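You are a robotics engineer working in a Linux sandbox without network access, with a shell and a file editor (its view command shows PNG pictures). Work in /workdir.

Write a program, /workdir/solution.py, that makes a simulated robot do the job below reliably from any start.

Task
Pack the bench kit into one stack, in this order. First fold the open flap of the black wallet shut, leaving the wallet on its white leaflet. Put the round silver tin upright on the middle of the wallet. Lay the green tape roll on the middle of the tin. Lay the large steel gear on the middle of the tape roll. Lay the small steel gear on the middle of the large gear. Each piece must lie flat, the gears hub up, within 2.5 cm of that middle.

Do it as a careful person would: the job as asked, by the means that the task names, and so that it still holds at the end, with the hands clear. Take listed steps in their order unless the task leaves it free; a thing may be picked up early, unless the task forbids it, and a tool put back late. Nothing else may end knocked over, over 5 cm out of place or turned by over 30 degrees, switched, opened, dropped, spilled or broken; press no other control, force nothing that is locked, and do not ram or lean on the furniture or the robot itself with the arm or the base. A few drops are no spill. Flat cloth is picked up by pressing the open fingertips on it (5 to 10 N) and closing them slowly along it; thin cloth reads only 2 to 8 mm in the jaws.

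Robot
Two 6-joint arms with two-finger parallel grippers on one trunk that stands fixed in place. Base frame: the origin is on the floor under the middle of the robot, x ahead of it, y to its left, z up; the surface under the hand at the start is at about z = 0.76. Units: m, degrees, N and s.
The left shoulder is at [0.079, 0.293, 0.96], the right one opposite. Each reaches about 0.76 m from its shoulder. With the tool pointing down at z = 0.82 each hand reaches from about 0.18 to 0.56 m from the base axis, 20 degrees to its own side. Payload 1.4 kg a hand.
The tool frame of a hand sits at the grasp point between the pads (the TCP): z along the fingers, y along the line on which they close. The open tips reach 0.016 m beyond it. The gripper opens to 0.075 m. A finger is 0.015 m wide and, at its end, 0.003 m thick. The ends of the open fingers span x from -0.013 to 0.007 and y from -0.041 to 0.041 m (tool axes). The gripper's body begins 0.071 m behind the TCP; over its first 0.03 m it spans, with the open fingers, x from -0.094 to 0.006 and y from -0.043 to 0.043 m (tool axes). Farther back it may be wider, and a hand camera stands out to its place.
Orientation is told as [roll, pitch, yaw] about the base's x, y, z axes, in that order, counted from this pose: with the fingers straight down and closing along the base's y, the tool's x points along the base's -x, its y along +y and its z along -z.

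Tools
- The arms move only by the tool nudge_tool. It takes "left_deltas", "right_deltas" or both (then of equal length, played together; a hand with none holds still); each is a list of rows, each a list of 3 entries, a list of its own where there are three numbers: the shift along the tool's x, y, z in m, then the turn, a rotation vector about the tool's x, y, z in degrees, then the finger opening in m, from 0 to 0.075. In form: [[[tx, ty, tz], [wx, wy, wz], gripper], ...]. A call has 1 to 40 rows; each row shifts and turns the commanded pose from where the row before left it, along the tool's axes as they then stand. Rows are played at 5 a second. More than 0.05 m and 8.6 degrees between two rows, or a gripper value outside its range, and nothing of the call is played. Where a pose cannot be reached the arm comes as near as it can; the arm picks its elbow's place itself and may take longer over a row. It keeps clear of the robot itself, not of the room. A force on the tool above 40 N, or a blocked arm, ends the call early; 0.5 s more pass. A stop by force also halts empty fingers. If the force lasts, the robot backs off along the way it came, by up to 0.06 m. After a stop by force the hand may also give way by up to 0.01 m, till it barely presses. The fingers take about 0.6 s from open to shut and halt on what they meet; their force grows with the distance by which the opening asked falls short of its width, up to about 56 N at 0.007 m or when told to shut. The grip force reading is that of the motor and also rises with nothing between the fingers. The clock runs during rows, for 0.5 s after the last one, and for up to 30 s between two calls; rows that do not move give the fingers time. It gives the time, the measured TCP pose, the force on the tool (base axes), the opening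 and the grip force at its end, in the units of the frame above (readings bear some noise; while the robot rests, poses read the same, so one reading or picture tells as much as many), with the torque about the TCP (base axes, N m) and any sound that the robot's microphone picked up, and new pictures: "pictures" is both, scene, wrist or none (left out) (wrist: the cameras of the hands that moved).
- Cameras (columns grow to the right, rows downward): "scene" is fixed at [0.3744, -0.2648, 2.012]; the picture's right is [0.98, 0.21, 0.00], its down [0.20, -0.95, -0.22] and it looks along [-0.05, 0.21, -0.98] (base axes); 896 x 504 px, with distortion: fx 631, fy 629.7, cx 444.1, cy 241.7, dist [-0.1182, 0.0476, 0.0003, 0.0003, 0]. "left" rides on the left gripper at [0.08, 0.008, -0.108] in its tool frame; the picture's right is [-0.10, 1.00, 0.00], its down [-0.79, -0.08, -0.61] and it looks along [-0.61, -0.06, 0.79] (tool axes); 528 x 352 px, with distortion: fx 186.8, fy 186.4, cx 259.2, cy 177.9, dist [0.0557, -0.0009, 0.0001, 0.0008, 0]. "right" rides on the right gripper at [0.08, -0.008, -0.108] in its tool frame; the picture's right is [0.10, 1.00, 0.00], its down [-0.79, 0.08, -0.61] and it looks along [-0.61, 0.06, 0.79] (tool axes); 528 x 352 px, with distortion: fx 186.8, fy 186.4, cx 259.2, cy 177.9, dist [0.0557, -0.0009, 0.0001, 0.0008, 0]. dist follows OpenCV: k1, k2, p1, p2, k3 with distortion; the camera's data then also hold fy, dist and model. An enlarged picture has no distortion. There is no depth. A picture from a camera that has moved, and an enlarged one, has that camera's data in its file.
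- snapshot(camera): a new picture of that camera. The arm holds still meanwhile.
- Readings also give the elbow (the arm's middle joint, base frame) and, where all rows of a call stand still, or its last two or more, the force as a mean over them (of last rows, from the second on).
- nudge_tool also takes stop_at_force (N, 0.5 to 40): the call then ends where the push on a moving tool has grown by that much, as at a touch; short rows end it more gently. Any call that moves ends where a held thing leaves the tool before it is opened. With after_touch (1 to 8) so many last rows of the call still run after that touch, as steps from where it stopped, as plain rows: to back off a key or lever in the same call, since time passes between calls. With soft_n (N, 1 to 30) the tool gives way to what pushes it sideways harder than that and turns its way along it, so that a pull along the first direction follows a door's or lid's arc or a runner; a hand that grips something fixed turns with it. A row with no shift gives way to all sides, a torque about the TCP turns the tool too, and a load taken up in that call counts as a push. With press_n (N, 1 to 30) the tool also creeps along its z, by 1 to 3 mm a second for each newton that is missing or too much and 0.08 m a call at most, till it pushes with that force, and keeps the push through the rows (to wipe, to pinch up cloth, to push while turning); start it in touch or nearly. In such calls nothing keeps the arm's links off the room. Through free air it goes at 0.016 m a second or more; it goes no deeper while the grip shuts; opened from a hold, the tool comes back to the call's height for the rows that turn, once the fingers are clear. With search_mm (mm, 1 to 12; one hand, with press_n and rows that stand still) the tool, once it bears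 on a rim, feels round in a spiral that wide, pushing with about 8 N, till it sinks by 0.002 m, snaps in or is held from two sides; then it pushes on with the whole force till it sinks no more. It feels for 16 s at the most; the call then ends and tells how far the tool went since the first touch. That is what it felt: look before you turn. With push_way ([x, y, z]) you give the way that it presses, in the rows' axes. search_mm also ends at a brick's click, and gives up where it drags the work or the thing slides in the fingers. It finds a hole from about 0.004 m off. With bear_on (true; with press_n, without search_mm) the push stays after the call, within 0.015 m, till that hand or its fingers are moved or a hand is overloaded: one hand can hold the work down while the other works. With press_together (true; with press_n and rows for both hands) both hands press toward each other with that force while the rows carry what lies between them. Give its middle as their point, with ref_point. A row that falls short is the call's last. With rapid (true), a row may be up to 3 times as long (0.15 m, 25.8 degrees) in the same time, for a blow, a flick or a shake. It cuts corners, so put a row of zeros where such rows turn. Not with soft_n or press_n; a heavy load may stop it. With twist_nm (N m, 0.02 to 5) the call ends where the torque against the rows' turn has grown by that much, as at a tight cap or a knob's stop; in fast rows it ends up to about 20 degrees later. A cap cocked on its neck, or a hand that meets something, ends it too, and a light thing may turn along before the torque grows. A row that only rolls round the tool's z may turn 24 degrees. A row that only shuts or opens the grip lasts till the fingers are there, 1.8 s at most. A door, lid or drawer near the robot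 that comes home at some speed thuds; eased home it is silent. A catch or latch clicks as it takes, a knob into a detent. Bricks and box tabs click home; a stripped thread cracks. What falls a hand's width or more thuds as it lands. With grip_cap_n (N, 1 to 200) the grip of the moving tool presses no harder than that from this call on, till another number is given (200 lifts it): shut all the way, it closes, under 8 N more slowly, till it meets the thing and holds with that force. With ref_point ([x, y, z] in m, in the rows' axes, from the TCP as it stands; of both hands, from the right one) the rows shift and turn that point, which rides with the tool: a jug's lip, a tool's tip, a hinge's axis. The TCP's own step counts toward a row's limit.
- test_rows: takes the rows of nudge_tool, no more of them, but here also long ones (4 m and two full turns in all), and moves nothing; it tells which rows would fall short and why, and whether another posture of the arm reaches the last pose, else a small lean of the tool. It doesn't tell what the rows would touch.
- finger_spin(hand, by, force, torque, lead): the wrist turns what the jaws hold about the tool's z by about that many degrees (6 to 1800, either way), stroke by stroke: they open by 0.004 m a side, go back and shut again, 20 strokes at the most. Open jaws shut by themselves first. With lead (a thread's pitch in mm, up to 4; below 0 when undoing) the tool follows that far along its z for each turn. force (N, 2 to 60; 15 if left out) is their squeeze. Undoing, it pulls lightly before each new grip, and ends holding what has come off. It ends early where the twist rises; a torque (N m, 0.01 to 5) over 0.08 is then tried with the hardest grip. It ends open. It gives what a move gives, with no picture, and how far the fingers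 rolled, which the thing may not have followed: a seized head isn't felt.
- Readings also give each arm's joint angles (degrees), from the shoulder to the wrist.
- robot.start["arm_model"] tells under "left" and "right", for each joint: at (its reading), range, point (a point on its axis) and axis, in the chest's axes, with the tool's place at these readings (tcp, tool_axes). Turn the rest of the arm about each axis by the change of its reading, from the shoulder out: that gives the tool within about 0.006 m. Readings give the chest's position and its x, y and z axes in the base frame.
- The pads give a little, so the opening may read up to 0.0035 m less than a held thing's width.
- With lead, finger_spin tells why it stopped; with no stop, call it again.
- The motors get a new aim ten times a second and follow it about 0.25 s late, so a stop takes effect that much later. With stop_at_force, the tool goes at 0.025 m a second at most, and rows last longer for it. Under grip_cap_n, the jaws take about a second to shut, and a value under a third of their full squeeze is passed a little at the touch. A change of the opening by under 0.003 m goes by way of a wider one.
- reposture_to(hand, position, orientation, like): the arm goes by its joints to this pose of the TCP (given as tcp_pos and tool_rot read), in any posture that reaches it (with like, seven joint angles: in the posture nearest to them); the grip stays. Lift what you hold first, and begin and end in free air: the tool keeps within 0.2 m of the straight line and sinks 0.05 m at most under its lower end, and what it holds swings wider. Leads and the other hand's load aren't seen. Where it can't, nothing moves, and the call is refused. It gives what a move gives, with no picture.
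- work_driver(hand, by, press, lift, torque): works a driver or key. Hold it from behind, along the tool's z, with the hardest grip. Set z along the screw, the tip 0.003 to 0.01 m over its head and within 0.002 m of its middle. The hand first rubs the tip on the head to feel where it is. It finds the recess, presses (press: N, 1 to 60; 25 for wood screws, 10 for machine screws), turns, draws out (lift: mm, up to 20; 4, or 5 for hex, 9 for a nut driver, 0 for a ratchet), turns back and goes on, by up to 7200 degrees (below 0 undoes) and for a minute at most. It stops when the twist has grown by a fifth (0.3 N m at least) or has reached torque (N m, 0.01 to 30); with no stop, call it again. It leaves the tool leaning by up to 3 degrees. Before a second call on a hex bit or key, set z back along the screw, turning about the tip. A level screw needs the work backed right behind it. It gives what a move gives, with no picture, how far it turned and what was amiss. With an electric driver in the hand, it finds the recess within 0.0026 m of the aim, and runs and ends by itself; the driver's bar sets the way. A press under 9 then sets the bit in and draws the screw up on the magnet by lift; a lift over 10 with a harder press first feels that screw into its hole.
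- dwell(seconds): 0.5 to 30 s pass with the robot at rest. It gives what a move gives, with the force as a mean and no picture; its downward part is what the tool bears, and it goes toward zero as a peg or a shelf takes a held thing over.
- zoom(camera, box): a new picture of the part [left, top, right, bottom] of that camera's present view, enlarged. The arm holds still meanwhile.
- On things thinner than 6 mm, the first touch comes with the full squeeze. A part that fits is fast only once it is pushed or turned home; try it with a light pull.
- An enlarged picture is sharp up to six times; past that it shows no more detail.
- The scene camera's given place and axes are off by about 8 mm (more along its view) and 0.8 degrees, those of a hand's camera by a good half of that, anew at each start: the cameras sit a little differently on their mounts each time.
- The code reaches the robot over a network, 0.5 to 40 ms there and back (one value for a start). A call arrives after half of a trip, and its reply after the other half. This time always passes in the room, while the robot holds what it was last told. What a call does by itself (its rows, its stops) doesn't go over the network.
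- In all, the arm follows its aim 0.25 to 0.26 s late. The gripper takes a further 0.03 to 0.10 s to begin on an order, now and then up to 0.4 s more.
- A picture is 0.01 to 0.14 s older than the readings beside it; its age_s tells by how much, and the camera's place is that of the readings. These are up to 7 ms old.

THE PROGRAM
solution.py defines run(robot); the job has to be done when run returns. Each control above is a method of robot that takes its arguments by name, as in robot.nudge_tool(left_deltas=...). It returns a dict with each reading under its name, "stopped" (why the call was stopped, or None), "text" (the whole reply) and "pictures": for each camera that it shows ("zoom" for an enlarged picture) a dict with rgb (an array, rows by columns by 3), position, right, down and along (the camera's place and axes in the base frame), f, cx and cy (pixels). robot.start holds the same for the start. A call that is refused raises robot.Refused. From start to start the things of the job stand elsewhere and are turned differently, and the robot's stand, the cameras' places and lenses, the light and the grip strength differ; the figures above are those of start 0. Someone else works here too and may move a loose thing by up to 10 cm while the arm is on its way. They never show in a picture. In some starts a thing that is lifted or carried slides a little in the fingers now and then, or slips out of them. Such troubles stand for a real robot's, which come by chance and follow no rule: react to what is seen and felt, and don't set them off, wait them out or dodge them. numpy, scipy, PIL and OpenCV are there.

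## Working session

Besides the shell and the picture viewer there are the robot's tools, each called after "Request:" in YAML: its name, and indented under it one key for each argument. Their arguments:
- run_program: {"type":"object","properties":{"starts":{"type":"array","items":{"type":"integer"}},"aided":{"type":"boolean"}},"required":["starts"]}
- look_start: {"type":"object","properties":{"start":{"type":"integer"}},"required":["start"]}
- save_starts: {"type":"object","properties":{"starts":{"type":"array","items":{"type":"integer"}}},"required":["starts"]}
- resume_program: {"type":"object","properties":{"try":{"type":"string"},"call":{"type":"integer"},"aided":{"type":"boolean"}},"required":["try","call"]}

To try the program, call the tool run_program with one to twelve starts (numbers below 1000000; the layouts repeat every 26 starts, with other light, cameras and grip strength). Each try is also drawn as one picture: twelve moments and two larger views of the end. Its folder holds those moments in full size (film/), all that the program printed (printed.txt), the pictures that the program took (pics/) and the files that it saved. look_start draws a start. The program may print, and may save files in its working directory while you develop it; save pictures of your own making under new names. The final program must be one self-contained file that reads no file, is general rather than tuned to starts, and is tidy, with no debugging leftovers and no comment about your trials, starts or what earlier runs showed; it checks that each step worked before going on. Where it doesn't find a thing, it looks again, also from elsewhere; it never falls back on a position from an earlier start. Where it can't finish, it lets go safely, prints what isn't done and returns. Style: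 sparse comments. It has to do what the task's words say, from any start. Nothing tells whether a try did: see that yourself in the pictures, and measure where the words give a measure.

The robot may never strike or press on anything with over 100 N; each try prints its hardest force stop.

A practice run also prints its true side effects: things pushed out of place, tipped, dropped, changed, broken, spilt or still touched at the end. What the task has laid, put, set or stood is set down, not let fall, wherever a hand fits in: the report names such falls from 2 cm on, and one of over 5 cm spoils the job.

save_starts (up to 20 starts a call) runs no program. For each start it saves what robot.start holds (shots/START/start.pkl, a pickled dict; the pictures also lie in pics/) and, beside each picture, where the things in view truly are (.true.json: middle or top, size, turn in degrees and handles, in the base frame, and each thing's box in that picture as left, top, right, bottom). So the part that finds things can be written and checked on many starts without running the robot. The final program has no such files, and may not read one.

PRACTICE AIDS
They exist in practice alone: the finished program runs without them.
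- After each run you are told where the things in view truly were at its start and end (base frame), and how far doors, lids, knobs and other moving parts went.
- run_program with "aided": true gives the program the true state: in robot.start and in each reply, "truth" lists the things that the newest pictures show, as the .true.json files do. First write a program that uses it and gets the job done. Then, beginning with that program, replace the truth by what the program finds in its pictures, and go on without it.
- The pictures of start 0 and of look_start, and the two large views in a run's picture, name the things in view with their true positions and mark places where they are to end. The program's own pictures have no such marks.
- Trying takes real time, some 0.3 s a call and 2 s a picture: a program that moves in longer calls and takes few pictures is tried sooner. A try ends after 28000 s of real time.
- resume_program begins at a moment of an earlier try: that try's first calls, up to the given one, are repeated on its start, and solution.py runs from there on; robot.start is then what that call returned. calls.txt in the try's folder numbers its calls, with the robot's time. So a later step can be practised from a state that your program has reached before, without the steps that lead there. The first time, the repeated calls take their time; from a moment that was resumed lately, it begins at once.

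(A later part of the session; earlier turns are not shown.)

Request:
run_program:
  starts: [0,2,4,5,7,8,11,17]

```text
start 0: the program ran to its end; ended at 291 s after 194 calls; force stops 0; side effects: none; picture: runs/025_start0/film.png
truly, at the start (base frame, m): wallet flap middle [0.555, 0.08, 0.791], turned to 149.8 degrees (shut 0.0, open 175.0); grease tin middle [0.43, 0.15, 0.773], turned -90.0 degrees; wallet middle [0.545, -0.023, 0.767], turned 85.0 degrees; insulating tape middle [0.321, -0.056, 0.769], turned 116.0 degrees; grease tin lid middle [0.43, 0.15, 0.784], turned -90.0 degrees; large spur gear middle [0.478, -0.168, 0.768], turned -59.0 degrees; small spur gear middle [0.28, 0.112, 0.768], turned -52.0 degrees; tester power key middle [0.564, -0.25, 0.814], slid to -0.0 (shut 0.0, open 0.002); tester run key middle [0.564, -0.281, 0.814], slid to -0.0 (shut 0.0, open 0.002); motor lead middle [0.567, 0.206, 0.766]; five-way motor plug middle [0.562, 0.234, 0.764], turned -13.0 degrees; tester speed dial middle [0.595, -0.26, 0.821], turned to 0.0 degrees (shut 0.0, open 120.0); pinion middle [0.593, 0.171, 0.79], turned to -0.0 degrees (shut 0.0, open 360.0); tester ohm key middle [0.564, -0.312, 0.814], slid to -0.0 (shut 0.0, open 0.002); parts leaflet middle [0.529, -0.025, 0.762], its own corners [[0.593, -0.113, 0.76], [0.596, -0.102, 0.761], [0.443, -0.077, 0.763], [0.439, -0.087, 0.76]], 52% lying open; hollow-ended pulley middle [0.588, 0.249, 0.79], turned to 0.0 degrees (shut 0.0, open 360.0)
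truly, at the end (base frame, m): wallet flap middle [0.558, -0.035, 0.775], turned to -0.0 degrees (shut 0.0, open 175.0); grease tin middle [0.554, -0.044, 0.792], turned -114.0 degrees; wallet middle [0.558, -0.034, 0.765], turned 91.0 degrees; insulating tape middle [0.556, -0.044, 0.817], turned 100.0 degrees; grease tin lid middle [0.554, -0.044, 0.803], turned -114.0 degrees; large spur gear middle [0.553, -0.045, 0.834], turned -49.0 degrees; small spur gear middle [0.28, 0.112, 0.768], turned -52.0 degrees; measuring jug middle [0.39, -0.53, 0.858], turned -90.0 degrees
truly, parts that move: wallet flap turns from 0 (shut) to 175 (open) degrees: 149.8 at the start, -0 to 151.1 on the way, -0 at the end; tester power key slides from 0 (shut) to 2 (open) mm: -0 at the start, -0 to -0 on the way, -0 at the end; tester run key slides from 0 (shut) to 2 (open) mm: -0 at the start, -0 to -0 on the way, -0 at the end; tester speed dial turns from 0 (shut) to 120 (open) degrees: 0 at the start, 0 to 0 on the way, 0 at the end; pinion turns from 0 (shut) to 360 (open) degrees: -0 at the start, -0 to -0 on the way, -0 at the end; tester ohm key slides from 0 (shut) to 2 (open) mm: -0 at the start, -0 to -0 on the way, -0 at the end; hollow-ended pulley turns from 0 (shut) to 360 (open) degrees: 0 at the start, 0 to 0 on the way, 0 at the end; tester direction knob turns from 0 (shut) to 60 (open) degrees: 0 at the start, 0 to 0 on the way, 0 at the end

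start 2: the program ran to its end; ended at 372 s after 248 calls; force stops 0; side effects: none; picture: runs/025_start2/film.png
truly, at the start (base frame, m): wallet flap middle [0.564, -0.1, 0.792], turned to 149.2 degrees (shut 0.0, open 175.0); grease tin middle [0.43, 0.15, 0.773], turned -90.0 degrees; wallet middle [0.51, -0.012, 0.767], turned -59.0 degrees; insulating tape middle [0.321, -0.054, 0.769], turned -143.0 degrees; grease tin lid middle [0.43, 0.15, 0.784], turned -90.0 degrees; large spur gear middle [0.392, -0.149, 0.768], turned 180.0 degrees; small spur gear middle [0.328, 0.146, 0.768], turned -103.0 degrees; measuring jug middle [0.39, -0.53, 0.858], turned -90.0 degrees; parts leaflet middle [0.521, -0.002, 0.762], its own corners [[0.417, 0.031, 0.76], [0.422, 0.021, 0.761], [0.559, 0.093, 0.763], [0.556, 0.103, 0.76]], 52% lying open; ultrasonic bath timer knob middle [0.545, -0.524, 0.792], turned to 0.0 degrees (shut 0.0, open 270.0); motor lead middle [0.567, 0.206, 0.766]; pinion middle [0.593, 0.171, 0.79], turned to -0.0 degrees (shut 0.0, open 360.0); five-way motor plug middle [0.562, 0.234, 0.764], turned -13.0 degrees; brass-pinion round stepper motor middle [0.592, 0.173, 0.771], turned -146.0 degrees; hollow-ended pulley middle [0.588, 0.249, 0.79], turned to 0.0 degrees (shut 0.0, open 360.0); ferrite-lead round stepper motor middle [0.59, 0.249, 0.77], turned -91.0 degrees
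truly, at the end (base frame, m): wallet flap middle [0.522, 0.005, 0.775], turned to -0.0 degrees (shut 0.0, open 175.0); grease tin middle [0.514, 0.007, 0.792], turned -92.0 degrees; wallet middle [0.522, 0.005, 0.765], turned -62.0 degrees; insulating tape middle [0.321, -0.063, 0.769], turned -142.0 degrees; grease tin lid middle [0.514, 0.007, 0.803], turned -92.0 degrees; large spur gear middle [0.392, -0.149, 0.768], turned 180.0 degrees; small spur gear middle [0.328, 0.146, 0.768], turned -103.0 degrees; parts leaflet middle [0.519, -0.008, 0.764], its own corners [[0.423, 0.024, 0.76], [0.418, 0.026, 0.766], [0.56, 0.089, 0.763], [0.567, 0.084, 0.76]], 46% lying open; tester power key middle [0.564, -0.25, 0.814], slid to -0.0 (shut 0.0, open 0.002); tester run key middle [0.564, -0.281, 0.814], slid to -0.0 (shut 0.0, open 0.002); tester speed dial middle [0.595, -0.26, 0.821], turned to 0.0 degrees (shut 0.0, open 120.0); tester ohm key middle [0.564, -0.312, 0.814], slid to -0.0 (shut 0.0, open 0.002); stepper tester middle [0.6, -0.23, 0.786], turned -90.0 degrees; tester direction knob middle [0.595, -0.308, 0.821], turned to 0.0 degrees (shut 0.0, open 60.0); pinion middle [0.593, 0.171, 0.79], turned to -0.0 degrees (shut 0.0, open 360.0); brass-pinion round stepper motor middle [0.592, 0.173, 0.771], turned -146.0 degrees
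truly, parts that move: wallet flap turns from 0 (shut) to 175 (open) degrees: 149.2 at the start, -0 to 149.2 on the way, -0 at the end; ultrasonic bath timer knob turns from 0 (shut) to 270 (open) degrees: 0 at the start, 0 to 0 on the way, 0 at the end; pinion turns from 0 (shut) to 360 (open) degrees: -0 at the start, -0 to -0 on the way, -0 at the end; hollow-ended pulley turns from 0 (shut) to 360 (open) degrees: 0 at the start, 0 to 0 on the way, 0 at the end; tester ohm key slides from 0 (shut) to 2 (open) mm: -0 at the start, -0 to -0 on the way, -0 at the end; tester run key slides from 0 (shut) to 2 (open) mm: -0 at the start, -0 to -0 on the way, -0 at the end; tester direction knob turns from 0 (shut) to 60 (open) degrees: 0 at the start, 0 to 0 on the way, 0 at the end; tester power key slides from 0 (shut) to 2 (open) mm: -0 at the start, -0 to -0 on the way, -0 at the end

start 4: the program ran to its end; ended at 340 s after 213 calls; force stops 0; side effects: wallet was pushed out of place; picture: runs/025_start4/film.png
truly, at the start (base frame, m): wallet flap middle [0.35, -0.045, 0.791], turned to 149.6 degrees (shut 0.0, open 175.0); grease tin middle [0.48, 0.1, 0.773], turned -90.0 degrees; wallet middle [0.434, -0.106, 0.767], turned 144.0 degrees; insulating tape middle [0.409, -0.352, 0.769], turned 40.0 degrees; grease tin lid middle [0.48, 0.1, 0.784], turned -90.0 degrees; large spur gear middle [0.546, -0.258, 0.768], turned -49.0 degrees; small spur gear middle [0.345, 0.041, 0.768], turned 30.0 degrees; parts leaflet middle [0.427, -0.12, 0.762], its own corners [[0.536, -0.111, 0.76], [0.528, -0.103, 0.761], [0.428, -0.222, 0.763], [0.435, -0.23, 0.76]], 52% lying open; tester power key middle [0.614, -0.3, 0.814], slid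 to -0.0 (shut 0.0, open 0.002); tester run key middle [0.614, -0.331, 0.814], slid to -0.0 (shut 0.0, open 0.002); tester ohm key middle [0.614, -0.362, 0.814], slid to -0.0 (shut 0.0, open 0.002); tester speed dial middle [0.645, -0.31, 0.821], turned to 0.0 degrees (shut 0.0, open 120.0); tester direction knob middle [0.645, -0.358, 0.821], turned to 0.0 degrees (shut 0.0, open 60.0); measuring jug middle [0.44, -0.58, 0.858], turned -90.0 degrees; stepper tester middle [0.65, -0.28, 0.786], turned -90.0 degrees; motor lead middle [0.617, 0.156, 0.766]
truly, at the end (base frame, m): wallet flap middle [0.514, -0.075, 0.774], turned to -0.0 degrees (shut 0.0, open 175.0); grease tin middle [0.513, -0.07, 0.792], turned -108.0 degrees; wallet middle [0.514, -0.075, 0.765], turned 144.0 degrees; insulating tape middle [0.487, -0.079, 0.817], turned 77.0 degrees; grease tin lid middle [0.513, -0.07, 0.803], turned -108.0 degrees; large spur gear middle [0.415, -0.127, 0.768], turned -88.0 degrees; small spur gear middle [0.345, 0.041, 0.768], turned 30.0 degrees; parts leaflet middle [0.431, -0.112, 0.765], its own corners [[0.53, -0.095, 0.76], [0.536, -0.098, 0.76], [0.436, -0.217, 0.761], [0.429, -0.215, 0.76]], 46% lying open; pinion middle [0.643, 0.121, 0.79], turned to -0.0 degrees (shut 0.0, open 360.0); brass-pinion round stepper motor middle [0.642, 0.122, 0.771], turned -146.0 degrees; end-stop block middle [0.704, 0.054, 0.773], turned -90.0 degrees; motor lead middle [0.617, 0.156, 0.766]; tester power key middle [0.614, -0.3, 0.814], slid to -0.0 (shut 0.0, open 0.002); thick guide rod middle [0.727, 0.04, 0.765], turned -91.0 degrees; black-faced round stepper motor middle [0.691, 0.112, 0.768], turned -160.0 degrees; end-stop lead middle [0.697, 0.113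, 0.782]
truly, parts that move: wallet flap turns from 0 (shut) to 175 (open) degrees: 149.6 at the start, -0 to 149.6 on the way, -0 at the end; tester power key slides from 0 (shut) to 2 (open) mm: -0 at the start, -0 to -0 on the way, -0 at the end; tester run key slides from 0 (shut) to 2 (open) mm: -0 at the start, -0 to -0 on the way, -0 at the end; tester ohm key slides from 0 (shut) to 2 (open) mm: -0 at the start, -0 to -0 on the way, -0 at the end; tester speed dial turns from 0 (shut) to 120 (open) degrees: 0 at the start, 0 to 0 on the way, 0 at the end; tester direction knob turns from 0 (shut) to 60 (open) degrees: 0 at the start, 0 to 0 on the way, 0 at the end; vice screw bar turns from 0 (shut) to 200 (open) degrees: 0 at the start, 0 to 0 on the way, 0 at the end; vice jaw slides from 0 (shut) to 80 (open) mm: 0 at the start, 0 to 0 on the way, 0 at the end

start 5: the program ran to its end; ended at 300 s after 190 calls; force stops 0; side effects: none; picture: runs/025_start5/film.png
truly, at the start (base frame, m): wallet flap middle [0.68, -0.12, 0.791], turned to 149.8 degrees (shut 0.0, open 175.0); grease tin middle [0.53, 0.1, 0.773], turned -90.0 degrees; wallet middle [0.585, -0.079, 0.767], turned -23.0 degrees; insulating tape middle [0.455, -0.083, 0.769], turned -106.0 degrees; grease tin lid middle [0.53, 0.1, 0.784], turned -90.0 degrees; large spur gear middle [0.506, -0.228, 0.768], turned -84.0 degrees; small spur gear middle [0.377, -0.011, 0.768], turned 161.0 degrees; parts leaflet middle [0.588, -0.064, 0.762], its own corners [[0.484, -0.097, 0.76], [0.494, -0.104, 0.761], [0.564, 0.035, 0.763], [0.556, 0.041, 0.76]], 52% lying open; motor lead middle [0.667, 0.156, 0.766]; five-way motor plug middle [0.662, 0.184, 0.764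], turned -13.0 degrees; pinion middle [0.693, 0.121, 0.79], turned to -0.0 degrees (shut 0.0, open 360.0); brass-pinion round stepper motor middle [0.692, 0.122, 0.771], turned -146.0 degrees; hollow-ended pulley middle [0.688, 0.199, 0.79], turned to 0.0 degrees (shut 0.0, open 360.0); ferrite-lead round stepper motor middle [0.69, 0.199, 0.77], turned -91.0 degrees; tester power key middle [0.664, -0.3, 0.814], slid to -0.0 (shut 0.0, open 0.002); tester run key middle [0.664, -0.331, 0.814], slid to -0.0 (shut 0.0, open 0.002)
truly, at the end (base frame, m): wallet flap middle [0.582, -0.078, 0.775], turned to -0.0 degrees (shut 0.0, open 175.0); grease tin middle [0.565, -0.083, 0.793], turned -106.0 degrees; wallet middle [0.582, -0.078, 0.766], turned -18.0 degrees; insulating tape middle [0.567, -0.083, 0.817], turned -79.0 degrees; grease tin lid middle [0.565, -0.083, 0.804], turned -106.0 degrees; large spur gear middle [0.566, -0.084, 0.835], turned -22.0 degrees; small spur gear middle [0.377, -0.011, 0.768], turned 161.0 degrees; measuring jug middle [0.49, -0.58, 0.858], turned -90.0 degrees; vice screw bar middle [0.275, 0.99, 0.806], turned to 0.0 degrees (shut 0.0, open 200.0); vice jaw middle [0.35, 0.99, 0.83], slid to 0.0 (shut 0.0, open 0.08)
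truly, parts that move: wallet flap turns from 0 (shut) to 175 (open) degrees: 149.8 at the start, -0 to 149.8 on the way, -0 at the end; pinion turns from 0 (shut) to 360 (open) degrees: -0 at the start, -0 to -0 on the way, -0 at the end; hollow-ended pulley turns from 0 (shut) to 360 (open) degrees: 0 at the start, 0 to 0 on the way, 0 at the end; tester power key slides from 0 (shut) to 2 (open) mm: -0 at the start, -0 to -0 on the way, -0 at the end; tester run key slides from 0 (shut) to 2 (open) mm: -0 at the start, -0 to -0 on the way, -0 at the end; vice screw bar turns from 0 (shut) to 200 (open) degrees: 0 at the start, 0 to 0 on the way, 0 at the end; vice jaw slides from 0 (shut) to 80 (open) mm: 0 at the start, 0 to 0 on the way, 0 at the end; tester speed dial turns from 0 (shut) to 120 (open) degrees: 0 at the start, 0 to 0 on the way, 0 at the end

start 7: the program ran to its end; ended at 299 s after 185 calls; force stops 0; side effects: none; picture: runs/025_start7/film.png
truly, at the start (base frame, m): wallet flap middle [0.645, 0.066, 0.791], turned to 150.5 degrees (shut 0.0, open 175.0); grease tin middle [0.48, 0.15, 0.773], turned -90.0 degrees; wallet middle [0.597, -0.027, 0.767], turned 62.0 degrees; insulating tape middle [0.477, -0.109, 0.769], turned -11.0 degrees; grease tin lid middle [0.48, 0.15, 0.784], turned -90.0 degrees; large spur gear middle [0.499, -0.194, 0.768], turned -104.0 degrees; small spur gear middle [0.457, 0.06, 0.768], turned 61.0 degrees; tester power key middle [0.614, -0.25, 0.814], slid to -0.0 (shut 0.0, open 0.002); tester run key middle [0.614, -0.281, 0.814], slid to -0.0 (shut 0.0, open 0.002); motor lead middle [0.617, 0.206, 0.766]; five-way motor plug middle [0.612, 0.234, 0.764], turned -13.0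 degrees; pinion middle [0.643, 0.171, 0.79], turned to -0.0 degrees (shut 0.0, open 360.0); tester ohm key middle [0.614, -0.312, 0.814], slid to -0.0 (shut 0.0, open 0.002); parts leaflet middle [0.582, -0.022, 0.762], its own corners [[0.607, -0.128, 0.76], [0.615, -0.118, 0.761], [0.482, -0.038, 0.763], [0.475, -0.045, 0.76]], 52% lying open; tester speed dial middle [0.645, -0.26, 0.821], turned to 0.0 degrees (shut 0.0, open 120.0); brass-pinion round stepper motor middle [0.642, 0.172, 0.771], turned -146.0 degrees
truly, at the end (base frame, m): wallet flap middle [0.62, -0.035, 0.776], turned to -0.0 degrees (shut 0.0, open 175.0); grease tin middle [0.488, 0.146, 0.773], turned -89.0 degrees; wallet middle [0.62, -0.035, 0.767], turned 63.0 degrees; insulating tape middle [0.477, -0.109, 0.769], turned -11.0 degrees; grease tin lid middle [0.488, 0.146, 0.784], turned -89.0 degrees; large spur gear middle [0.499, -0.194, 0.768], turned -104.0 degrees; small spur gear middle [0.457, 0.06, 0.768], turned 61.0 degrees; motor lead middle [0.617, 0.206, 0.766]; five-way motor plug middle [0.612, 0.234, 0.764], turned -13.0 degrees; brass-pinion round stepper motor middle [0.642, 0.172, 0.771], turned -146.0 degrees; hollow-ended pulley middle [0.638, 0.249, 0.79], turned to 0.0 degrees (shut 0.0, open 360.0); ferrite-lead round stepper motor middle [0.64, 0.249, 0.77], turned -91.0 degrees; motor lead middle [0.671, 0.255, 0.771]; black-faced round stepper motor middle [0.691, 0.162, 0.768], turned -160.0 degrees; end-stop lead middle [0.697, 0.163, 0.782]; ferrite clip middle [0.692, 0.265, 0.767], turned -38.0 degrees
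truly, parts that move: wallet flap turns from 0 (shut) to 175 (open) degrees: 150.5 at the start, -0 to 154.1 on the way, -0 at the end; tester power key slides from 0 (shut) to 2 (open) mm: -0 at the start, -0 to -0 on the way, -0 at the end; tester run key slides from 0 (shut) to 2 (open) mm: -0 at the start, -0 to -0 on the way, -0 at the end; pinion turns from 0 (shut) to 360 (open) degrees: -0 at the start, -0 to -0 on the way, -0 at the end; tester ohm key slides from 0 (shut) to 2 (open) mm: -0 at the start, -0 to -0 on the way, -0 at the end; tester speed dial turns from 0 (shut) to 120 (open) degrees: 0 at the start, 0 to 0 on the way, 0 at the end; tester direction knob turns from 0 (shut) to 60 (open) degrees: 0 at the start, 0 to 0 on the way, 0 at the end; pinion turns from 0 (shut) to 360 (open) degrees: -0 at the start, -0 to -0 on the way, -0 at the end

start 8: the program ran to its end; ended at 370 s after 226 calls; force stops 1, the hardest at 40 N; side effects: spilled 30 ml or g; spilled 3 ml, which were soaked up; something was spilt; picture: runs/025_start8/film.png
truly, at the start (base frame, m): wallet flap middle [0.493, -0.191, 0.792], turned to 148.6 degrees (shut 0.0, open 175.0); grease tin middle [0.43, 0.15, 0.773], turned -90.0 degrees; wallet middle [0.478, -0.089, 0.768], turned -81.0 degrees; insulating tape middle [0.362, -0.217, 0.769], turned -112.0 degrees; grease tin lid middle [0.43, 0.15, 0.784], turned -90.0 degrees; large spur gear middle [0.366, -0.126, 0.768], turned 54.0 degrees; small spur gear middle [0.351, 0.078, 0.768], turned -46.0 degrees; tester power key middle [0.564, -0.25, 0.814], slid to -0.0 (shut 0.0, open 0.002); tester run key middle [0.564, -0.281, 0.814], slid to -0.0 (shut 0.0, open 0.002);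 tester ohm key middle [0.564, -0.312, 0.814], slid to -0.0 (shut 0.0, open 0.002); measuring jug middle [0.39, -0.53, 0.858], turned -90.0 degrees; tester speed dial middle [0.595, -0.26, 0.821], turned to 0.0 degrees (shut 0.0, open 120.0); parts leaflet middle [0.493, -0.084, 0.762], its own corners [[0.411, -0.013, 0.76], [0.41, -0.025, 0.764], [0.564, -0.012, 0.762], [0.567, -0.002, 0.76]], 52% lying open; tester direction knob middle [0.595, -0.308, 0.821], turned to 0.0 degrees (shut 0.0, open 60.0); stepper tester middle [0.6, -0.23, 0.786], turned -90.0 degrees; pinion middle [0.593, 0.171, 0.79], turned to -0.0 degrees (shut 0.0, open 360.0)
truly, at the end (base frame, m): wallet flap middle [0.473, -0.061, 0.776], turned to -0.0 degrees (shut 0.0, open 175.0); grease tin middle [0.437, 0.142, 0.773], turned -92.0 degrees; wallet middle [0.473, -0.061, 0.766], turned -86.0 degrees; insulating tape middle [0.362, -0.217, 0.769], turned -112.0 degrees; grease tin lid middle [0.437, 0.142, 0.784], turned -92.0 degrees; large spur gear middle [0.366, -0.126, 0.768], turned 54.0 degrees; small spur gear middle [0.351, 0.078, 0.768], turned -46.0 degrees; motor lead middle [0.567, 0.206, 0.766]; parts leaflet middle [0.489, -0.068, 0.763], its own corners [[0.413, -0.005, 0.76], [0.407, 0.003, 0.76], [0.563, 0.008, 0.76], [0.569, -0.002, 0.76]], 48% lying open; brass-pinion round stepper motor middle [0.592, 0.173, 0.771], turned -146.0 degrees; five-way motor plug middle [0.562, 0.234, 0.764], turned -13.0 degrees; hollow-ended pulley middle [0.588, 0.249, 0.79], turned to 0.0 degrees (shut 0.0, open 360.0); ferrite-lead round stepper motor middle [0.59, 0.249, 0.77], turned -91.0 degrees; black-faced round stepper motor middle [0.641, 0.162, 0.768], turned -160.0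 degrees; end-stop lead middle [0.647, 0.163, 0.782]; end-stop block middle [0.654, 0.104, 0.773], turned -90.0 degrees
truly, parts that move: wallet flap turns from 0 (shut) to 175 (open) degrees: 148.6 at the start, -0 to 149.6 on the way, -0 at the end; tester power key slides from 0 (shut) to 2 (open) mm: -0 at the start, -0 to -0 on the way, -0 at the end; tester run key slides from 0 (shut) to 2 (open) mm: -0 at the start, -0 to -0 on the way, -0 at the end; tester ohm key slides from 0 (shut) to 2 (open) mm: -0 at the start, -0 to -0 on the way, -0 at the end; tester speed dial turns from 0 (shut) to 120 (open) degrees: 0 at the start, 0 to 0 on the way, 0 at the end; tester direction knob turns from 0 (shut) to 60 (open) degrees: 0 at the start, 0 to 0 on the way, 0 at the end; pinion turns from 0 (shut) to 360 (open) degrees: -0 at the start, -0 to -0 on the way, -0 at the end; hollow-ended pulley turns from 0 (shut) to 360 (open) degrees: 0 at the start, 0 to 0 on the way, 0 at the end

start 11: the program ran to its end; ended at 381 s after 245 calls; force stops 0; side effects: none; picture: runs/025_start11/film.png
truly, at the start (base frame, m): wallet flap middle [0.578, 0.138, 0.792], turned to 149.2 degrees (shut 0.0, open 175.0); grease tin middle [0.48, 0.2, 0.773], turned -90.0 degrees; wallet middle [0.535, 0.044, 0.767], turned 66.0 degrees; insulating tape middle [0.397, -0.158, 0.769], turned -66.0 degrees; grease tin lid middle [0.48, 0.2, 0.784], turned -90.0 degrees; large spur gear middle [0.534, -0.279, 0.768], turned 7.0 degrees; small spur gear middle [0.349, -0.025, 0.768], turned -86.0 degrees; tester power key middle [0.614, -0.2, 0.814], slid to -0.0 (shut 0.0, open 0.002); tester run key middle [0.614, -0.231, 0.814], slid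 to -0.0 (shut 0.0, open 0.002); tester ohm key middle [0.614, -0.262, 0.814], slid to -0.0 (shut 0.0, open 0.002); tester speed dial middle [0.645, -0.21, 0.821], turned to 0.0 degrees (shut 0.0, open 120.0); tester direction knob middle [0.645, -0.258, 0.821], turned to 0.0 degrees (shut 0.0, open 60.0); measuring jug middle [0.44, -0.48, 0.858], turned -90.0 degrees; parts leaflet middle [0.52, 0.048, 0.762], its own corners [[0.551, -0.057, 0.76], [0.557, -0.047, 0.761], [0.421, 0.026, 0.763], [0.414, 0.018, 0.76]], 52% lying open; stepper tester middle [0.65, -0.18, 0.786], turned -90.0 degrees; ultrasonic bath timer knob middle [0.595, -0.474, 0.792], turned to 0.0 degrees (shut 0.0, open 270.0)
truly, at the end (base frame, m): wallet flap middle [0.544, 0.041, 0.775], turned to -0.0 degrees (shut 0.0, open 175.0); grease tin middle [0.545, 0.031, 0.792], turned -103.0 degrees; wallet middle [0.544, 0.041, 0.765], turned 79.0 degrees; insulating tape middle [0.544, 0.03, 0.817], turned -9.0 degrees; grease tin lid middle [0.545, 0.031, 0.803], turned -103.0 degrees; large spur gear middle [0.54, 0.032, 0.834], turned 27.0 degrees; small spur gear middle [0.348, -0.024, 0.768], turned -87.0 degrees; parts leaflet middle [0.525, 0.054, 0.764], its own corners [[0.565, -0.038, 0.761], [0.574, -0.042, 0.763], [0.429, 0.016, 0.77], [0.423, 0.027, 0.762]], 47% lying open; measuring jug middle [0.44, -0.48, 0.858], turned -90.0 degrees; tester power key middle [0.614, -0.2, 0.814], slid to -0.0 (shut 0.0, open 0.002); tester run key middle [0.614, -0.231, 0.814], slid to -0.0 (shut 0.0, open 0.002); tester speed dial middle [0.645, -0.21, 0.821], turned to 0.0 degrees (shut 0.0, open 120.0); tester ohm key middle [0.614, -0.262, 0.814], slid to -0.0 (shut 0.0, open 0.002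); stepper tester middle [0.65, -0.18, 0.786], turned -90.0 degrees; pinion middle [0.643, 0.221, 0.79], turned to -0.0 degrees (shut 0.0, open 360.0); tester direction knob middle [0.645, -0.258, 0.821], turned to 0.0 degrees (shut 0.0, open 60.0)
truly, parts that move: wallet flap turns from 0 (shut) to 175 (open) degrees: 149.2 at the start, -0 to 149.3 on the way, -0 at the end; tester power key slides from 0 (shut) to 2 (open) mm: -0 at the start, -0 to -0 on the way, -0 at the end; tester run key slides from 0 (shut) to 2 (open) mm: -0 at the start, -0 to -0 on the way, -0 at the end; tester ohm key slides from 0 (shut) to 2 (open) mm: -0 at the start, -0 to -0 on the way, -0 at the end; tester speed dial turns from 0 (shut) to 120 (open) degrees: 0 at the start, 0 to 0 on the way, 0 at the end; tester direction knob turns from 0 (shut) to 60 (open) degrees: 0 at the start, 0 to 0 on the way, 0 at the end; ultrasonic bath timer knob turns from 0 (shut) to 270 (open) degrees: 0 at the start, 0 to 0 on the way, 0 at the end; pinion turns from 0 (shut) to 360 (open) degrees: -0 at the start, -0 to -0 on the way, -0 at the end

start 17: the program ran to its end; ended at 289 s after 186 calls; force stops 0; side effects: none; picture: runs/025_start17/film.png
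truly, at the start (base frame, m): wallet flap middle [0.704, 0.08, 0.792], turned to 149.2 degrees (shut 0.0, open 175.0); grease tin middle [0.48, 0.2, 0.773], turned -90.0 degrees; wallet middle [0.601, 0.08, 0.767], turned 0.0 degrees; insulating tape middle [0.424, -0.013, 0.769], turned -135.0 degrees; grease tin lid middle [0.48, 0.2, 0.784], turned -90.0 degrees; large spur gear middle [0.465, -0.206, 0.768], turned -170.0 degrees; small spur gear middle [0.49, 0.076, 0.768], turned 28.0 degrees; parts leaflet middle [0.598, 0.095, 0.762], its own corners [[0.515, 0.024, 0.76], [0.527, 0.022, 0.761], [0.538, 0.177, 0.763], [0.528, 0.18, 0.76]], 52% lying open; motor lead middle [0.617, 0.256, 0.766]; pinion middle [0.643, 0.221, 0.79], turned to -0.0 degrees (shut 0.0, open 360.0); five-way motor plug middle [0.612, 0.284, 0.764], turned -13.0 degrees; brass-pinion round stepper motor middle [0.642, 0.223, 0.771], turned -146.0 degrees; tester power key middle [0.614, -0.2, 0.814], slid to -0.0 (shut 0.0, open 0.002); hollow-ended pulley middle [0.638, 0.299, 0.79], turned to 0.0 degrees (shut 0.0, open 360.0); tester run key middle [0.614, -0.231, 0.814], slid to -0.0 (shut 0.0, open 0.002); ferrite-lead round stepper motor middle [0.64, 0.299, 0.77], turned -91.0 degrees
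truly, at the end (base frame, m): wallet flap middle [0.615, 0.074, 0.776], turned to -0.0 degrees (shut 0.0, open 175.0); grease tin middle [0.487, 0.196, 0.773], turned -90.0 degrees; wallet middle [0.615, 0.074, 0.766], turned 1.0 degrees; insulating tape middle [0.424, -0.013, 0.769], turned -135.0 degrees; grease tin lid middle [0.487, 0.196, 0.784], turned -90.0 degrees; large spur gear middle [0.465, -0.206, 0.768], turned -170.0 degrees; small spur gear middle [0.49, 0.076, 0.768], turned 28.0 degrees; motor lead middle [0.617, 0.256, 0.766]; five-way motor plug middle [0.612, 0.284, 0.764], turned -13.0 degrees; pinion middle [0.643, 0.221, 0.79], turned to -0.0 degrees (shut 0.0, open 360.0); brass-pinion round stepper motor middle [0.642, 0.223, 0.771], turned -146.0 degrees; hollow-ended pulley middle [0.638, 0.299, 0.79], turned to 0.0 degrees (shut 0.0, open 360.0); ferrite-lead round stepper motor middle [0.64, 0.299, 0.77], turned -91.0 degrees; parts leaflet middle [0.62, 0.091, 0.763], its own corners [[0.547, 0.019, 0.76], [0.551, 0.012, 0.76], [0.553, 0.168, 0.76], [0.555, 0.175, 0.76]], 46% lying open; motor lead middle [0.671, 0.305, 0.771]; pinion middle [0.692, 0.209, 0.784], turned to -0.0 degrees (shut 0.0, open 360.0)
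truly, parts that move: wallet flap turns from 0 (shut) to 175 (open) degrees: 149.2 at the start, -0 to 161.5 on the way, -0 at the end; pinion turns from 0 (shut) to 360 (open) degrees: -0 at the start, -0 to -0 on the way, -0 at the end; tester power key slides from 0 (shut) to 2 (open) mm: -0 at the start, -0 to -0 on the way, -0 at the end; hollow-ended pulley turns from 0 (shut) to 360 (open) degrees: 0 at the start, 0 to 0 on the way, 0 at the end; tester run key slides from 0 (shut) to 2 (open) mm: -0 at the start, -0 to -0 on the way, -0 at the end; tester ohm key slides from 0 (shut) to 2 (open) mm: -0 at the start, -0 to -0 on the way, -0 at the end; tester speed dial turns from 0 (shut) to 120 (open) degrees: 0 at the start, 0 to 0 on the way, 0 at the end; tester direction knob turns from 0 (shut) to 60 (open) degrees: 0 at the start, 0 to 0 on the way, 0 at the end
```

```bash
cd /workdir; for s in 0 2 4 5 7 8 11 17; do echo "== $s"; grep -B2 "FAILED" runs/025_start$s/log.txt | cut -c1-150; done
```

```text
== 0
closer small gear [ 0.628 -0.315  0.78 ] 0.133
closer small gear [ 0.427 -0.441  0.76 ] 0.064
FAILED the small gear was not found
== 2
see silver tin 0.861 off [-0.071 -0.172 -0.254] lean [ 2.7 -4.4]
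      stall 13.7(-3.0) 5.8(-2.2) 0.3(0.3) 0.0(4.7) -0.4(3.6) -0.4(4.0) [-1.7 -1.1]
FAILED the green tape roll could not be lined up with the stack
--
see silver tin 0.899 off [0.496 0.451 0.022] lean [ 1.4 -2.4]
      stall 13.5(-4.1) 4.8(-3.2) -0.2(-0.0) -0.2(5.0) -0.5(3.7) -0.7(3.8) [-0.4 -2.3]
FAILED the green tape roll could not be lined up with the stack
--
see silver tin 0.895 off [ 1.9 -1.1 -0.4] lean [ 3.1 -4.5]
      stall 9.0(-5.9) -0.8(-0.8) -1.2(4.6) -1.4(3.8) -1.6(3.8) [-2.5 -1.3]
FAILED the green tape roll could not be lined up with the stack
== 4
see green tape roll 0.56 off [ 2.7  9.1 -7.6] lean [ 4.2 -8. ]
place 5 miss [-2.4 -1.   0.3] tip [-1.1  1.2]
FAILED the wallet was not found
--
   poor 0.0
see silver tin 0.534 off [ 6.   5.  13.3] lean [-0.758 -0.114]
FAILED the silver tin has moved
--
   poor 0.362
see green tape roll 0.448 off [37.1 11.8 13.5] lean [16.2  4.4]
FAILED the green tape roll is not where it was seen
== 5
at grip [ 0.8 -1.   0.3] [-2.8 -1.2  3.1]
gripped 48.8
FAILED the small gear is not properly in the fingers
== 7
      follow [ 3.2 -1.5 11.4]
      follow [ 4.5 -4.  23.7]
FAILED something is in the way of the left hand
--
wallet left 0.942 off [ 2.7  2.2 -0.1] angle 0.0 skew [-1.2 -1.6  5.3]
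      stall 2.5(-5.5) -0.2(2.3) -0.6(4.6) -1.0(3.6) [ 4.  -0.9]
FAILED the silver tin could not be lined up with the stack
--
see silver tin 0.633 off [ 1.1 -1.3 -2.8] lean [2.6 0.7]
      stall 3.0(-5.8) 0.4(2.4) -0.1(4.5) -0.3(3.8) [ 4.1 -1.6]
FAILED the silver tin has slid too far in the fingers
== 8
stops so far: 1, the hardest at 40 N
stopped in row 20 (right hand): the force on the tool passed its limit at 40 N (the readings are from after the stop); the commanded pose is now the m
FAILED the right arm did not get through (stopped in row 20 (right hand): the force on the tool passed its limit at 40 N (the readings are from after 
--
wallet left 1.0 off [-0.087  0.148  0.816] angle 0.0 skew [ 4.1  2.4 -2.1]
      stall 38.7(8.8) 34.6(-0.1) 20.2(5.6) 16.0(8.0) 10.7(-1.3) 6.4(6.4) 0.8(-1.6) 1.1(5.3) -0.9(2.0) -1.4(3.5) [ 3.4 -2.6]
FAILED the silver tin could not be lined up with the stack
--
wallet right 0.978 off [-2.   2.5  1.2] angle 0.0 skew [ 0.7 -0.4  5. ]
      stall 0.6(-8.3) -1.0(3.4) -1.3(3.7) -1.6(3.7) [-1.1 -0.8]
FAILED the silver tin could not be lined up with the stack
== 11
      follow [ 2.8 -0.6 10.7]
      follow [ 4.5 -1.5 16.8]
FAILED something is in the way of the left hand
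--
      follow [ 3.2 -0.3 13.5]
      follow [ 3.6 -2.4 17.9]
FAILED something is in the way of the left hand
--
see large gear 0.784 off [-0.4 -0.5 -1.4] lean [2.1 2.9]
      stall 7.3(-5.9) 0.4(0.4) 0.1(4.7) -0.8(3.1) -0.8(4.0) [0.  0.9]
FAILED the small gear could not be lined up with the stack
== 17
scene wallet 0.927 [0.677 0.069 0.771] yaw 0.548 angle 156.1
wallet left 0.928 off [-11.6  12.9  -5.8] angle 147.8 skew [-1.9 -2.4  3.6]
FAILED no hand can get behind the wallet's flap
--
wallet left 0.995 off [-0.121  0.565  0.116] angle 0.0 skew [-2.8  0.9  3.9]
      stall 4.2(-8.8) -0.2(0.6) -0.2(5.0) -0.7(3.5) -0.9(3.8) [2.8 0.1]
FAILED the silver tin could not be lined up with the stack
--
wallet left 0.987 off [-0.511  0.611 -0.137] angle 0.0 skew [-2.9  1.4  5.1]
      stall 4.1(-8.7) 0.0(0.9) -0.4(4.6) -0.5(3.9) -0.8(3.7) [ 4.  -2.4]
FAILED the silver tin could not be lined up with the stack
```

```bash
cd /workdir && grep -n "place \|stall\|lower\|PLAN\|FAILED\|gripped\|at grip" runs/025_start17/log.txt | cut -c1-130 | head -42; grep -n "place \|stall\|lower\|PLAN\|FAILED\|gripped\|at grip\|stacked\|  on " runs/025_start0/log.txt | cut -c1-130 | head -60
```

```text
5:FAILED no hand can get behind the wallet's flap
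10:      stall -6.3(-14.3) -10.5(0.8) -11.2(3.8) -10.8(4.2) -11.8(3.0) [2.3 2.8]
14:      stall 7.9(-0.1) 7.2(7.2) 7.1(3.9) [ 2.5 -2.4]
46:      stall 6.8(6.8) 6.5(3.7) [ 5.1 -2.2]
53:PLAN silver tin left 0.0 39 39
56:at grip [0.229 0.626 0.425] [-3.6  0.6  2.1]
57:gripped 70.5
60:place 0 miss [  5.    2.  -39.3] tip [ 0.9 -5.3]
63:place 1 miss [11.1 -5.6 -0.6] tip [0.092 0.649]
66:place 2 miss [ 7.3 -3.  -0.9] tip [ 0.391 -0.116]
69:place 3 miss [ 8.3 -4.5 -0.2] tip [0.014 0.253]
72:place 4 miss [ 7.4 -3.9 -0.2] tip [-0.182  0.364]
75:place 5 miss [ 8.2 -2.5 -0.1] tip [0.28  0.515]
78:place 6 miss [ 7.1 -3.1 -0.2] tip [ 0.014 -0.167]
81:place 7 miss [ 9.3 -3.7 -0.2] tip [0.149 0.273]
84:      stall 4.2(-8.8) -0.2(0.6) -0.2(5.0) -0.7(3.5) -0.9(3.8) [2.8 0.1]
85:FAILED the silver tin could not be lined up with the stack
89:PLAN silver tin left -15.0 39 39
92:at grip [0.133 0.741 0.346] [-4.6  0.3  1.2]
93:gripped 70.5
96:place 0 miss [  2.9   1.9 -43.2] tip [ 1.3 -3.5]
99:place 1 miss [ 8.3 -5.2 -0.2] tip [ 0.905 -0.655]
102:place 2 miss [ 5.5 -3.8 -0.4] tip [-0.249 -0.582]
105:place 3 miss [11.7 -3.8 -0. ] tip [-0.365  0.349]
108:place 4 miss [10.3 -1.5 -0.5] tip [-0.225 -0.029]
111:place 5 miss [ 7.2 -4.3 -0.1] tip [0.625 0.458]
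114:place 6 miss [ 7.2 -5.1 -0.1] tip [ 0.132 -0.287]
117:place 7 miss [ 7.4 -4.7  0.1] tip [0.167 0.215]
120:      stall 4.1(-8.7) 0.0(0.9) -0.4(4.6) -0.5(3.9) -0.8(3.7) [ 4.  -2.4]
121:FAILED the silver tin could not be lined up with the stack
7:      stall 26.4(4.0) 11.1(3.1) 3.2(3.2) 0.9(2.7) -2.9(1.2) -4.6(3.3) -4.9(3.7) -5.7(3.2) [1.1 2.6]
11:      lower 3.4(-4.6) 2.4(2.4) 1.5(1.5) -1.7(-1.7) [1.1 1. ]
44:      stall 4.7(4.7) 4.7(4.0) 4.2(3.5) [ 4.9 -1.6]
53:PLAN silver tin right 0.0 33 33
56:at grip [-0.467  0.531  0.773] [-3.9 -7.2  1.5]
57:gripped 70.6
60:place 0 miss [ -0.1  -0.4 -46.5] tip [ 2.  -1.3]
63:place 1 miss [ 1.6  2.6 -9.1] tip [0.506 0.286]
64:      lower -0.0(-0.0) [-2.   0.3]
67:place 2 miss [ 0.9  2.5 -0.5] tip [-0.04   0.206]
69:stacked? silver tin 0.883 [-3.7 -7.3  0.2]
71:PLAN green tape roll right 0.0 27 27
74:      lower 7.3(-0.7) 0.4(0.4) [ 0.8 -0.4]
75:at grip [ 0.78  -0.421  0.421] [0.5 0.1 3.5]
76:gripped 59.5
79:place 0 miss [ -9.4  -5.6 -50.8] tip [ 1.9 -0.4]
82:place 1 miss [ 2.4  1.7 -7.2] tip [ 0.7 -1.2]
83:      lower 0.4(0.4) [0.8 0.8]
86:place 2 miss [-0.446  0.4   -0.36 ] tip [ 0.9 -1.3]
88:stacked? green tape roll 0.954 [-3.1 -7.7 31.2]
89:      on silver tin 0.858 [ 0.7 -0.5 31. ]
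91:PLAN large gear right 0.0 27 27
94:      lower 9.0(1.0) -0.9(-0.9) [-0.4 -0.1]
95:at grip [-0.389 -0.127 -0.897] [-0.7  0.6  2.2]
96:gripped 50.3
99:place 0 miss [ -7.5  -2.5 -47.5] tip [ 2.1 -1.5]
102:place 1 miss [3.9 1.2 0.1] tip [ 0.226 -0.447]
104:stacked? large gear 0.866 [ -4.8 -10.5  46.6]
105:      on green tape roll 0.876 [-2.4 -0.8 16.9]
116:FAILED the small gear was not found
118:stacked? small gear 0.505 [ -7.3 -13.6  62.6]
119:      on large gear 0.867 [-2.6 -3.2 16. ]
120:The wallet is shut and all four pieces are stacked on it.
```

```bash
cd /workdir && head -45 runs/025_start7/log.txt | cut -c1-170 | sed 's/      follow //' | tr '\n' ';' | cut -c1-2200; echo; echo; head -14 runs/025_start8/log.txt | cut -c1-200; grep -n "STOP" -A14 runs/025_start8/log.txt | grep "right_tcp\|right_joint\|left_tcp"; echo; grep -v "follow\|poor" runs/025_start4/log.txt | sed -n 12,60p | cut -c1-130
```

```text
fingers left 0.995 [-0.6  0.1  3.3];fingers right 0.948 [-6.5  3.1 11.6];scene wallet 0.929 [0.629 0.013 0.771] yaw 62.3 angle 158.7;wallet left 0.943 off [-7.8 11.  -1.5] angle 151.7 skew [ 0.7 -3.2  1.6];{'side': 'left', 'turned': -20, 'tilt': 69, 'spin': 70, 'across': -0.022, 'slant': np.float64(0.23), 'gap': 48, 'room': 50, 'low': 29, 'risk': 17.9} (0, 28, -45, 0, 19) 6;wallet right 0.972 off [ 1.3  6.8 -4.3] angle 150.8 skew [1.9 0.1 1.2];      stall 12.0(-6.1) 3.1(3.1) 2.9(4.8) 2.4(3.5) 2.2(3.8) [4.8 4.6];pinned [6.4 5.2 2.2] [ 1.8 -0.6  4.4];viewpoint 4.12 [-132.   29.   53.] [-22.   7.  -0.];wallet left 0.907 off [-3.8  0.9 -6.8] angle 152.2 skew [-1.4 -1.3 -2.2];      lower 6.0(-2.0) 1.5(1.5) -0.3(-0.3) [1.6 0.6];[-1.6 -0.7  0.4];[ 0.4 -0.1 -0.1];[-0.  -1.   0.3];[ 0.4  0.8 -0.5];under [ 0.377  0.849 -0.543] [-7.   1.1  2.9];[ 2.3 -0.3  3.2];[ 0.6  0.9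 -2. ];[-1.2  0.7 -2. ];[ 0.   0.9 -3.8];[-0.1  0.9  2.7];[0.7 0.6 0.6];[ 0.1 -0.   0.5];[0.1 0.5 0.8];[-0.4 -0.3  1.1];[ 0.2 -0.2  0.8];[0.2 0.3 3.1];[-0.2 -0.5  1.7];[-0.9  0.6 -5.1];[-0.  -0.1  0.8];[-2.3 -1.9 -2.4];[-1.   0.4 -2. ];[-0.1 -0.6  1.2];[ 0.7 -0.1  1.1];[ 0.3  0.1 -0.1];scene wallet 0.944 [0.634 0.017 0.771] yaw 68.6 angle 30.5;wallet left 0.99 off [-5.8  8.1 -1.2] angle 28.9 skew [-2.4 -0.2  0.8];[ 3.2 -1.5 11.4];[ 4.5 -4.  23.7];FAILED something is in the way of the left hand;scene wallet 0.944 [0.634 0.017 0.771] yaw 68.6 angle 30.5;wallet left 0.979 off [-4.  10.8 -1.6] angle 29.1 skew [-2.5 -0.   0.6];[2.3 0.5 5.4];[ 1.2 -0.7  3.3];[ 0.6 -2.5  4.7];


fingers left 0.991 [1.4 3.9 6.3]
fingers right 0.995 [-10.8  -4.6  10.3]
scene wallet 0.963 [ 0.463 -0.148  0.771] yaw -81.9 angle 165.5
wallet right 0.777 off [20.6  6.5 -2.6] angle 148.4 skew [-4.8 -3.2  1.2]
{'side': 'right', 'turned': 40, 'tilt': 69, 'spin': -70, 'across': 0.022, 'slant': np.float64(0.15), 'gap': 47, 'room': 23, 'low': 35, 'risk': 5.9} (0, 28, 45, 0, 37) 60.0
wallet left 0.772 off [ 29.7 -23.1  20.1] angle 149.3 skew [ 2.1  2.9 -1.7]
      stall 9.7(-2.2) 0.2(0.2) -0.7(4.1) -0.9(3.8) -1.1(3.8) [ 1.6 -4.5]
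pinned [ 1.7 -4.3 -1.4] [-2.4  1.8  3.7]
viewpoint 4.33 [-10. -17. 103.] [-0. -0. 40.]
STOP time: 55.1
left_tcp_pos: [0.4694, -0.0867, 0.8007]
left_tool_rot: [-24.6, -22.7, 4.9]
left_force: [0.4, 0.0, 0.6]
left_moment: [-0.02, -0.04, -0.01]
11-left_tcp_pos: [0.4694, -0.0867, 0.8007]
19-right_tcp_pos: [0.4588, -0.3206, 0.9548]

scene wallet 0.972 [ 0.391 -0.092  0.771] yaw 148.4 angle 35.7
wallet right 1.0 off [-10.   10.7  -5.2] angle 34.0 skew [-0.2 -6.   5.4]
      stall 8.4(0.4) 5.4(5.4) 5.0(3.6) [1.1 0.1]
pressed [1.1 0.1 5. ] [2.7 2.5 6.4]
scene wallet 0.982 [ 0.404 -0.094  0.771] yaw 145.4 angle 13.7
wallet right 0.99 off [-11.9  12.2  -6.6] angle 0.0 skew [ 0.1 -4.4  6.2]
dragged [-12.4  -2.6   0. ] -1.6
scene wallet 0.94 [ 0.403 -0.095  0.771] yaw 145.1 angle 0.0
found silver tin [0.475 0.085 0.749] 0.904
PLAN silver tin left 0.0 27 27
see silver tin 0.887 off [8.3 4.3 4. ] lean [-2.2 -3.4]
see silver tin 0.843 off [3.  0.5 1.1] lean [-1.8 -3.5]
at grip [ 0.4 -1.2  1.6] [ 2.5 -0.3 -0.7]
gripped 70.6
see silver tin 0.854 off [-1.6  0.1  2.1] lean [1.4 0.5]
wallet left 0.999 off [-1.9  2.   7. ] angle 0.0 skew [1.4 0.8 0.4]
place 0 miss [ 13.3 -12.  -99.7] tip [-2.8 -1.3]
see silver tin 0.892 off [-0.193 -0.094  0.002] lean [-0.763  0.25 ]
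wallet left 1.0 off [ 1.2  1.7 -1. ] angle 0.0 skew [1.7 1.2 0.2]
place 1 miss [ 2.3 -4.3 -5.2] tip [-0.6 -1.1]
      stall -2.3(-2.3) -2.4(4.9) -2.6(3.8) -2.4(4.2) [ 4.8 -3.5]
see silver tin 0.903 off [ 0.85  -0.926 -0.61 ] lean [-3.9 -2.3]
wallet left 1.0 off [ 2.3 -1.3 -3.3] angle 0.0 skew [2.1 2.1 0.5]
place 2 miss [-6.4  5.3  3. ] tip [2.5 1.5]
see silver tin 0.921 off [-1.6  1.5  1. ] lean [0.386 0.767]
wallet left 0.994 off [-1.3 -1.9 -1.4] angle 0.0 skew [1.7 1.3 2.1]
place 3 miss [ 4.3 -5.4 -1. ] tip [-1.8 -1.6]
see silver tin 0.889 off [ 2.1 -1.7 -0.6] lean [-1.6 -1.5]
wallet left 0.999 off [-1.  -1.5 -1.3] angle 0.0 skew [1.8 1.4 2.1]
place 4 miss [ 1.5 -2.1  1.1] tip [0.166 0.734]
scene wallet 0.991 [ 0.41  -0.099  0.771] yaw 142.2 angle 0.0
stacked? silver tin 0.789 [ 3.8  5.7 -0.2]
found green tape roll [ 0.409 -0.372  0.764] 0.924
PLAN green tape roll right 0.0 24 24
see green tape roll 0.975 off [ -1.4  27.8 -10.4] lean [3.7 3.4]
see green tape roll 0.985 off [-1.8  4.1  2.5] lean [3.6 4. ]
      lower 7.3(-0.7) -1.2(-1.2) [-1.5 -0.7]
at grip [-1.5 -0.7 -1.2] [-6.5  1.3  2.7]
gripped 59.3
see green tape roll 0.939 off [-0.627 -0.087 -0.418] lean [-0.234  0.777]
see silver tin 0.861 off [-14.4  16.6  -7.9] lean [0.7 4.1]
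place 0 miss [-10.3  13.3 -57.1] tip [0.9 3.3]
see green tape roll 0.939 off [-0.363 -0.24   0.433] lean [0.4 4. ]
see silver tin 0.9 off [-0.2 -1.   2.8] lean [2.  3.1]
place 1 miss [-1.1 -0.4 -9. ] tip [ 1.6 -0.9]
      lower -0.2(-0.2) [-0.5  0.2]
see green tape roll 0.95 off [-0.151 -0.273  0.076] lean [0.3 4. ]
see silver tin 0.87 off [0.172 0.436 0.381] lean [2.3 2.8]
place 2 miss [0.692 0.366 0.489] tip [ 2.  -1.2]
```

```bash
cd /workdir && grep -v "follow\|poor" runs/025_start4/log.txt | sed -n 61,100p | cut -c1-110 | grep -v "^see large"; ls runs/025_start4/film; echo; grep -v "follow\|poor" runs/025_start5/log.txt | tail -32 | cut -c1-110 | grep -v "^place\|^closer"
```

```text
scene wallet 0.99 [ 0.414 -0.1    0.771] yaw 142.3 angle 0.0
stacked? green tape roll 0.978 [-9.   8.5 30.4]
      on silver tin 0.761 [-12.3   2.4  30. ]
found large gear [ 0.545 -0.279  0.76 ] 0.757
PLAN large gear right 0.0 24 24
      lower 7.6(-0.4) 0.7(0.7) [-0.2 -1.9]
at grip [-0.2 -1.9  0.7] [-9.2  0.7  2.9]
gripped 50.4
see green tape roll 0.916 off [ -5.8  12.3 -11.2] lean [1.1 4.3]
place 0 miss [ -0.6   7.8 -59.9] tip [1.6 2.6]
see green tape roll 0.941 off [ 0.1 -0.7  1.2] lean [0.7 5.1]
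place 1 miss [ 2.7  2.6 -7.2] tip [0.409 0.673]
      lower 0.8(0.8) 0.7(1.2) -0.2(0.3) [-0.1  0.9]
see green tape roll 0.764 off [13.   3.5 -9.6] lean [ 6.4 -5. ]
place 2 miss [  8.4  -0.8 -10.1] tip [ 5. -8.]
see green tape roll 0.55 off [-9.9  2.7 -1.1] lean [ 7.9 -2.5]
place 3 miss [ 8.4  3.2 -5.1] tip [ 0.7 -1.5]
see green tape roll 0.523 off [-8.6  2.8 -4.7] lean [ 4.9 -7.1]
place 4 miss [ 3.6  1.5 -6.1] tip [-0.064 -0.416]
      lower 1.1(1.1) -0.1(0.4) [1.9 0.9]
see green tape roll 0.56 off [ 2.7  9.1 -7.6] lean [ 4.2 -8. ]
place 5 miss [-2.4 -1.   0.3] tip [-1.1  1.2]
FAILED the wallet was not found
scene wallet 0.693 [ 0.456 -0.046  0.771] yaw 142.8 angle 0.0
stacked? large gear 0.27 [28.2 11.3 46.7]
stacked? green tape roll 0.969 [-14.4 -20.1  29.8]
      on silver tin 0.804 [-35.8  -9.1  29.6]
stacked? silver tin 0.804 [ 21.4 -11.    0.3]
PLAN silver tin left 0.0 33 33
see silver tin 0.749 off [-23.1 -23.1  11.5] lean [-3.  -2.4]
see silver tin 0.534 off [ 6.   5.  13.3] lean [-0.758 -0.114]
FAILED the silver tin has moved
00_0s.png
01_23s.png
02_53s.png
03_79s.png
04_98s.png
05_122s.png
06_137s.png
07_172s.png
08_209s.png
09_257s.png
10_298s.png
11_340s.png

found large gear [ 0.51  -0.221  0.76 ] 0.78
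PLAN large gear right -45.0 24 24
see large gear 0.729 off [-0.7 -8.4 -1.9] lean [ 0.605 -0.589]
see large gear 0.772 off [1.1 4.1 0.4] lean [ 0.804 -0.545]
      lower 11.4(3.4) 3.5(3.5) 0.4(0.4) [1.7 1.4]
at grip [1.7 1.4 0.4] [1.2 0.  2.7]
gripped 50.6
see large gear 0.599 off [ 0.419  0.586 -0.944] lean [-0.667  0.987]
see green tape roll 0.921 off [-6.4 -1.4 -3.1] lean [ 1.2 -0.5]
see large gear 0.778 off [-0.783 -0.613  0.688] lean [ 1.1 -0.2]
see green tape roll 0.905 off [ 2.1 -4.2  0.7] lean [1.4 0.1]
      lower 1.0(1.0) 1.5(2.0) 1.9(2.4) 0.7(1.2) 0.6(1.1) 0.4(0.9) [ 1.4 -0.1]
see large gear 0.781 off [-0.351  0.422 -0.142] lean [ 1.1 -0.5]
see green tape roll 0.944 off [ 2.2  1.4 -0. ] lean [1.3 0. ]
scene wallet 0.939 [ 0.637 -0.087  0.771] yaw -18.5 angle 0.0
stacked? large gear 0.878 [-16.2  -5.7  46.4]
      on green tape roll 0.924 [-1.3 -1.2 18.6]
found small gear [ 0.381 -0.003  0.76 ] 0.524
PLAN small gear right 45.0 27 27
see small gear 0.704 off [-11.5  -7.5  -1.7] lean [0.4 2.5]
see small gear 0.813 off [-1.7 -0.3  1.8] lean [-0.2  2.8]
      lower 7.5(-0.5) 0.3(0.3) [ 0.8 -1. ]
at grip [ 0.8 -1.   0.3] [-2.8 -1.2  3.1]
gripped 48.8
FAILED the small gear is not properly in the fingers
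scene wallet 0.939 [ 0.637 -0.087  0.771] yaw -18.5 angle 0.0
stacked? small gear 0.52 [-20.   -3.4  62.4]
      on large gear 0.885 [-3.8  2.3 16. ]
The wallet is shut and all four pieces are stacked on it.
```

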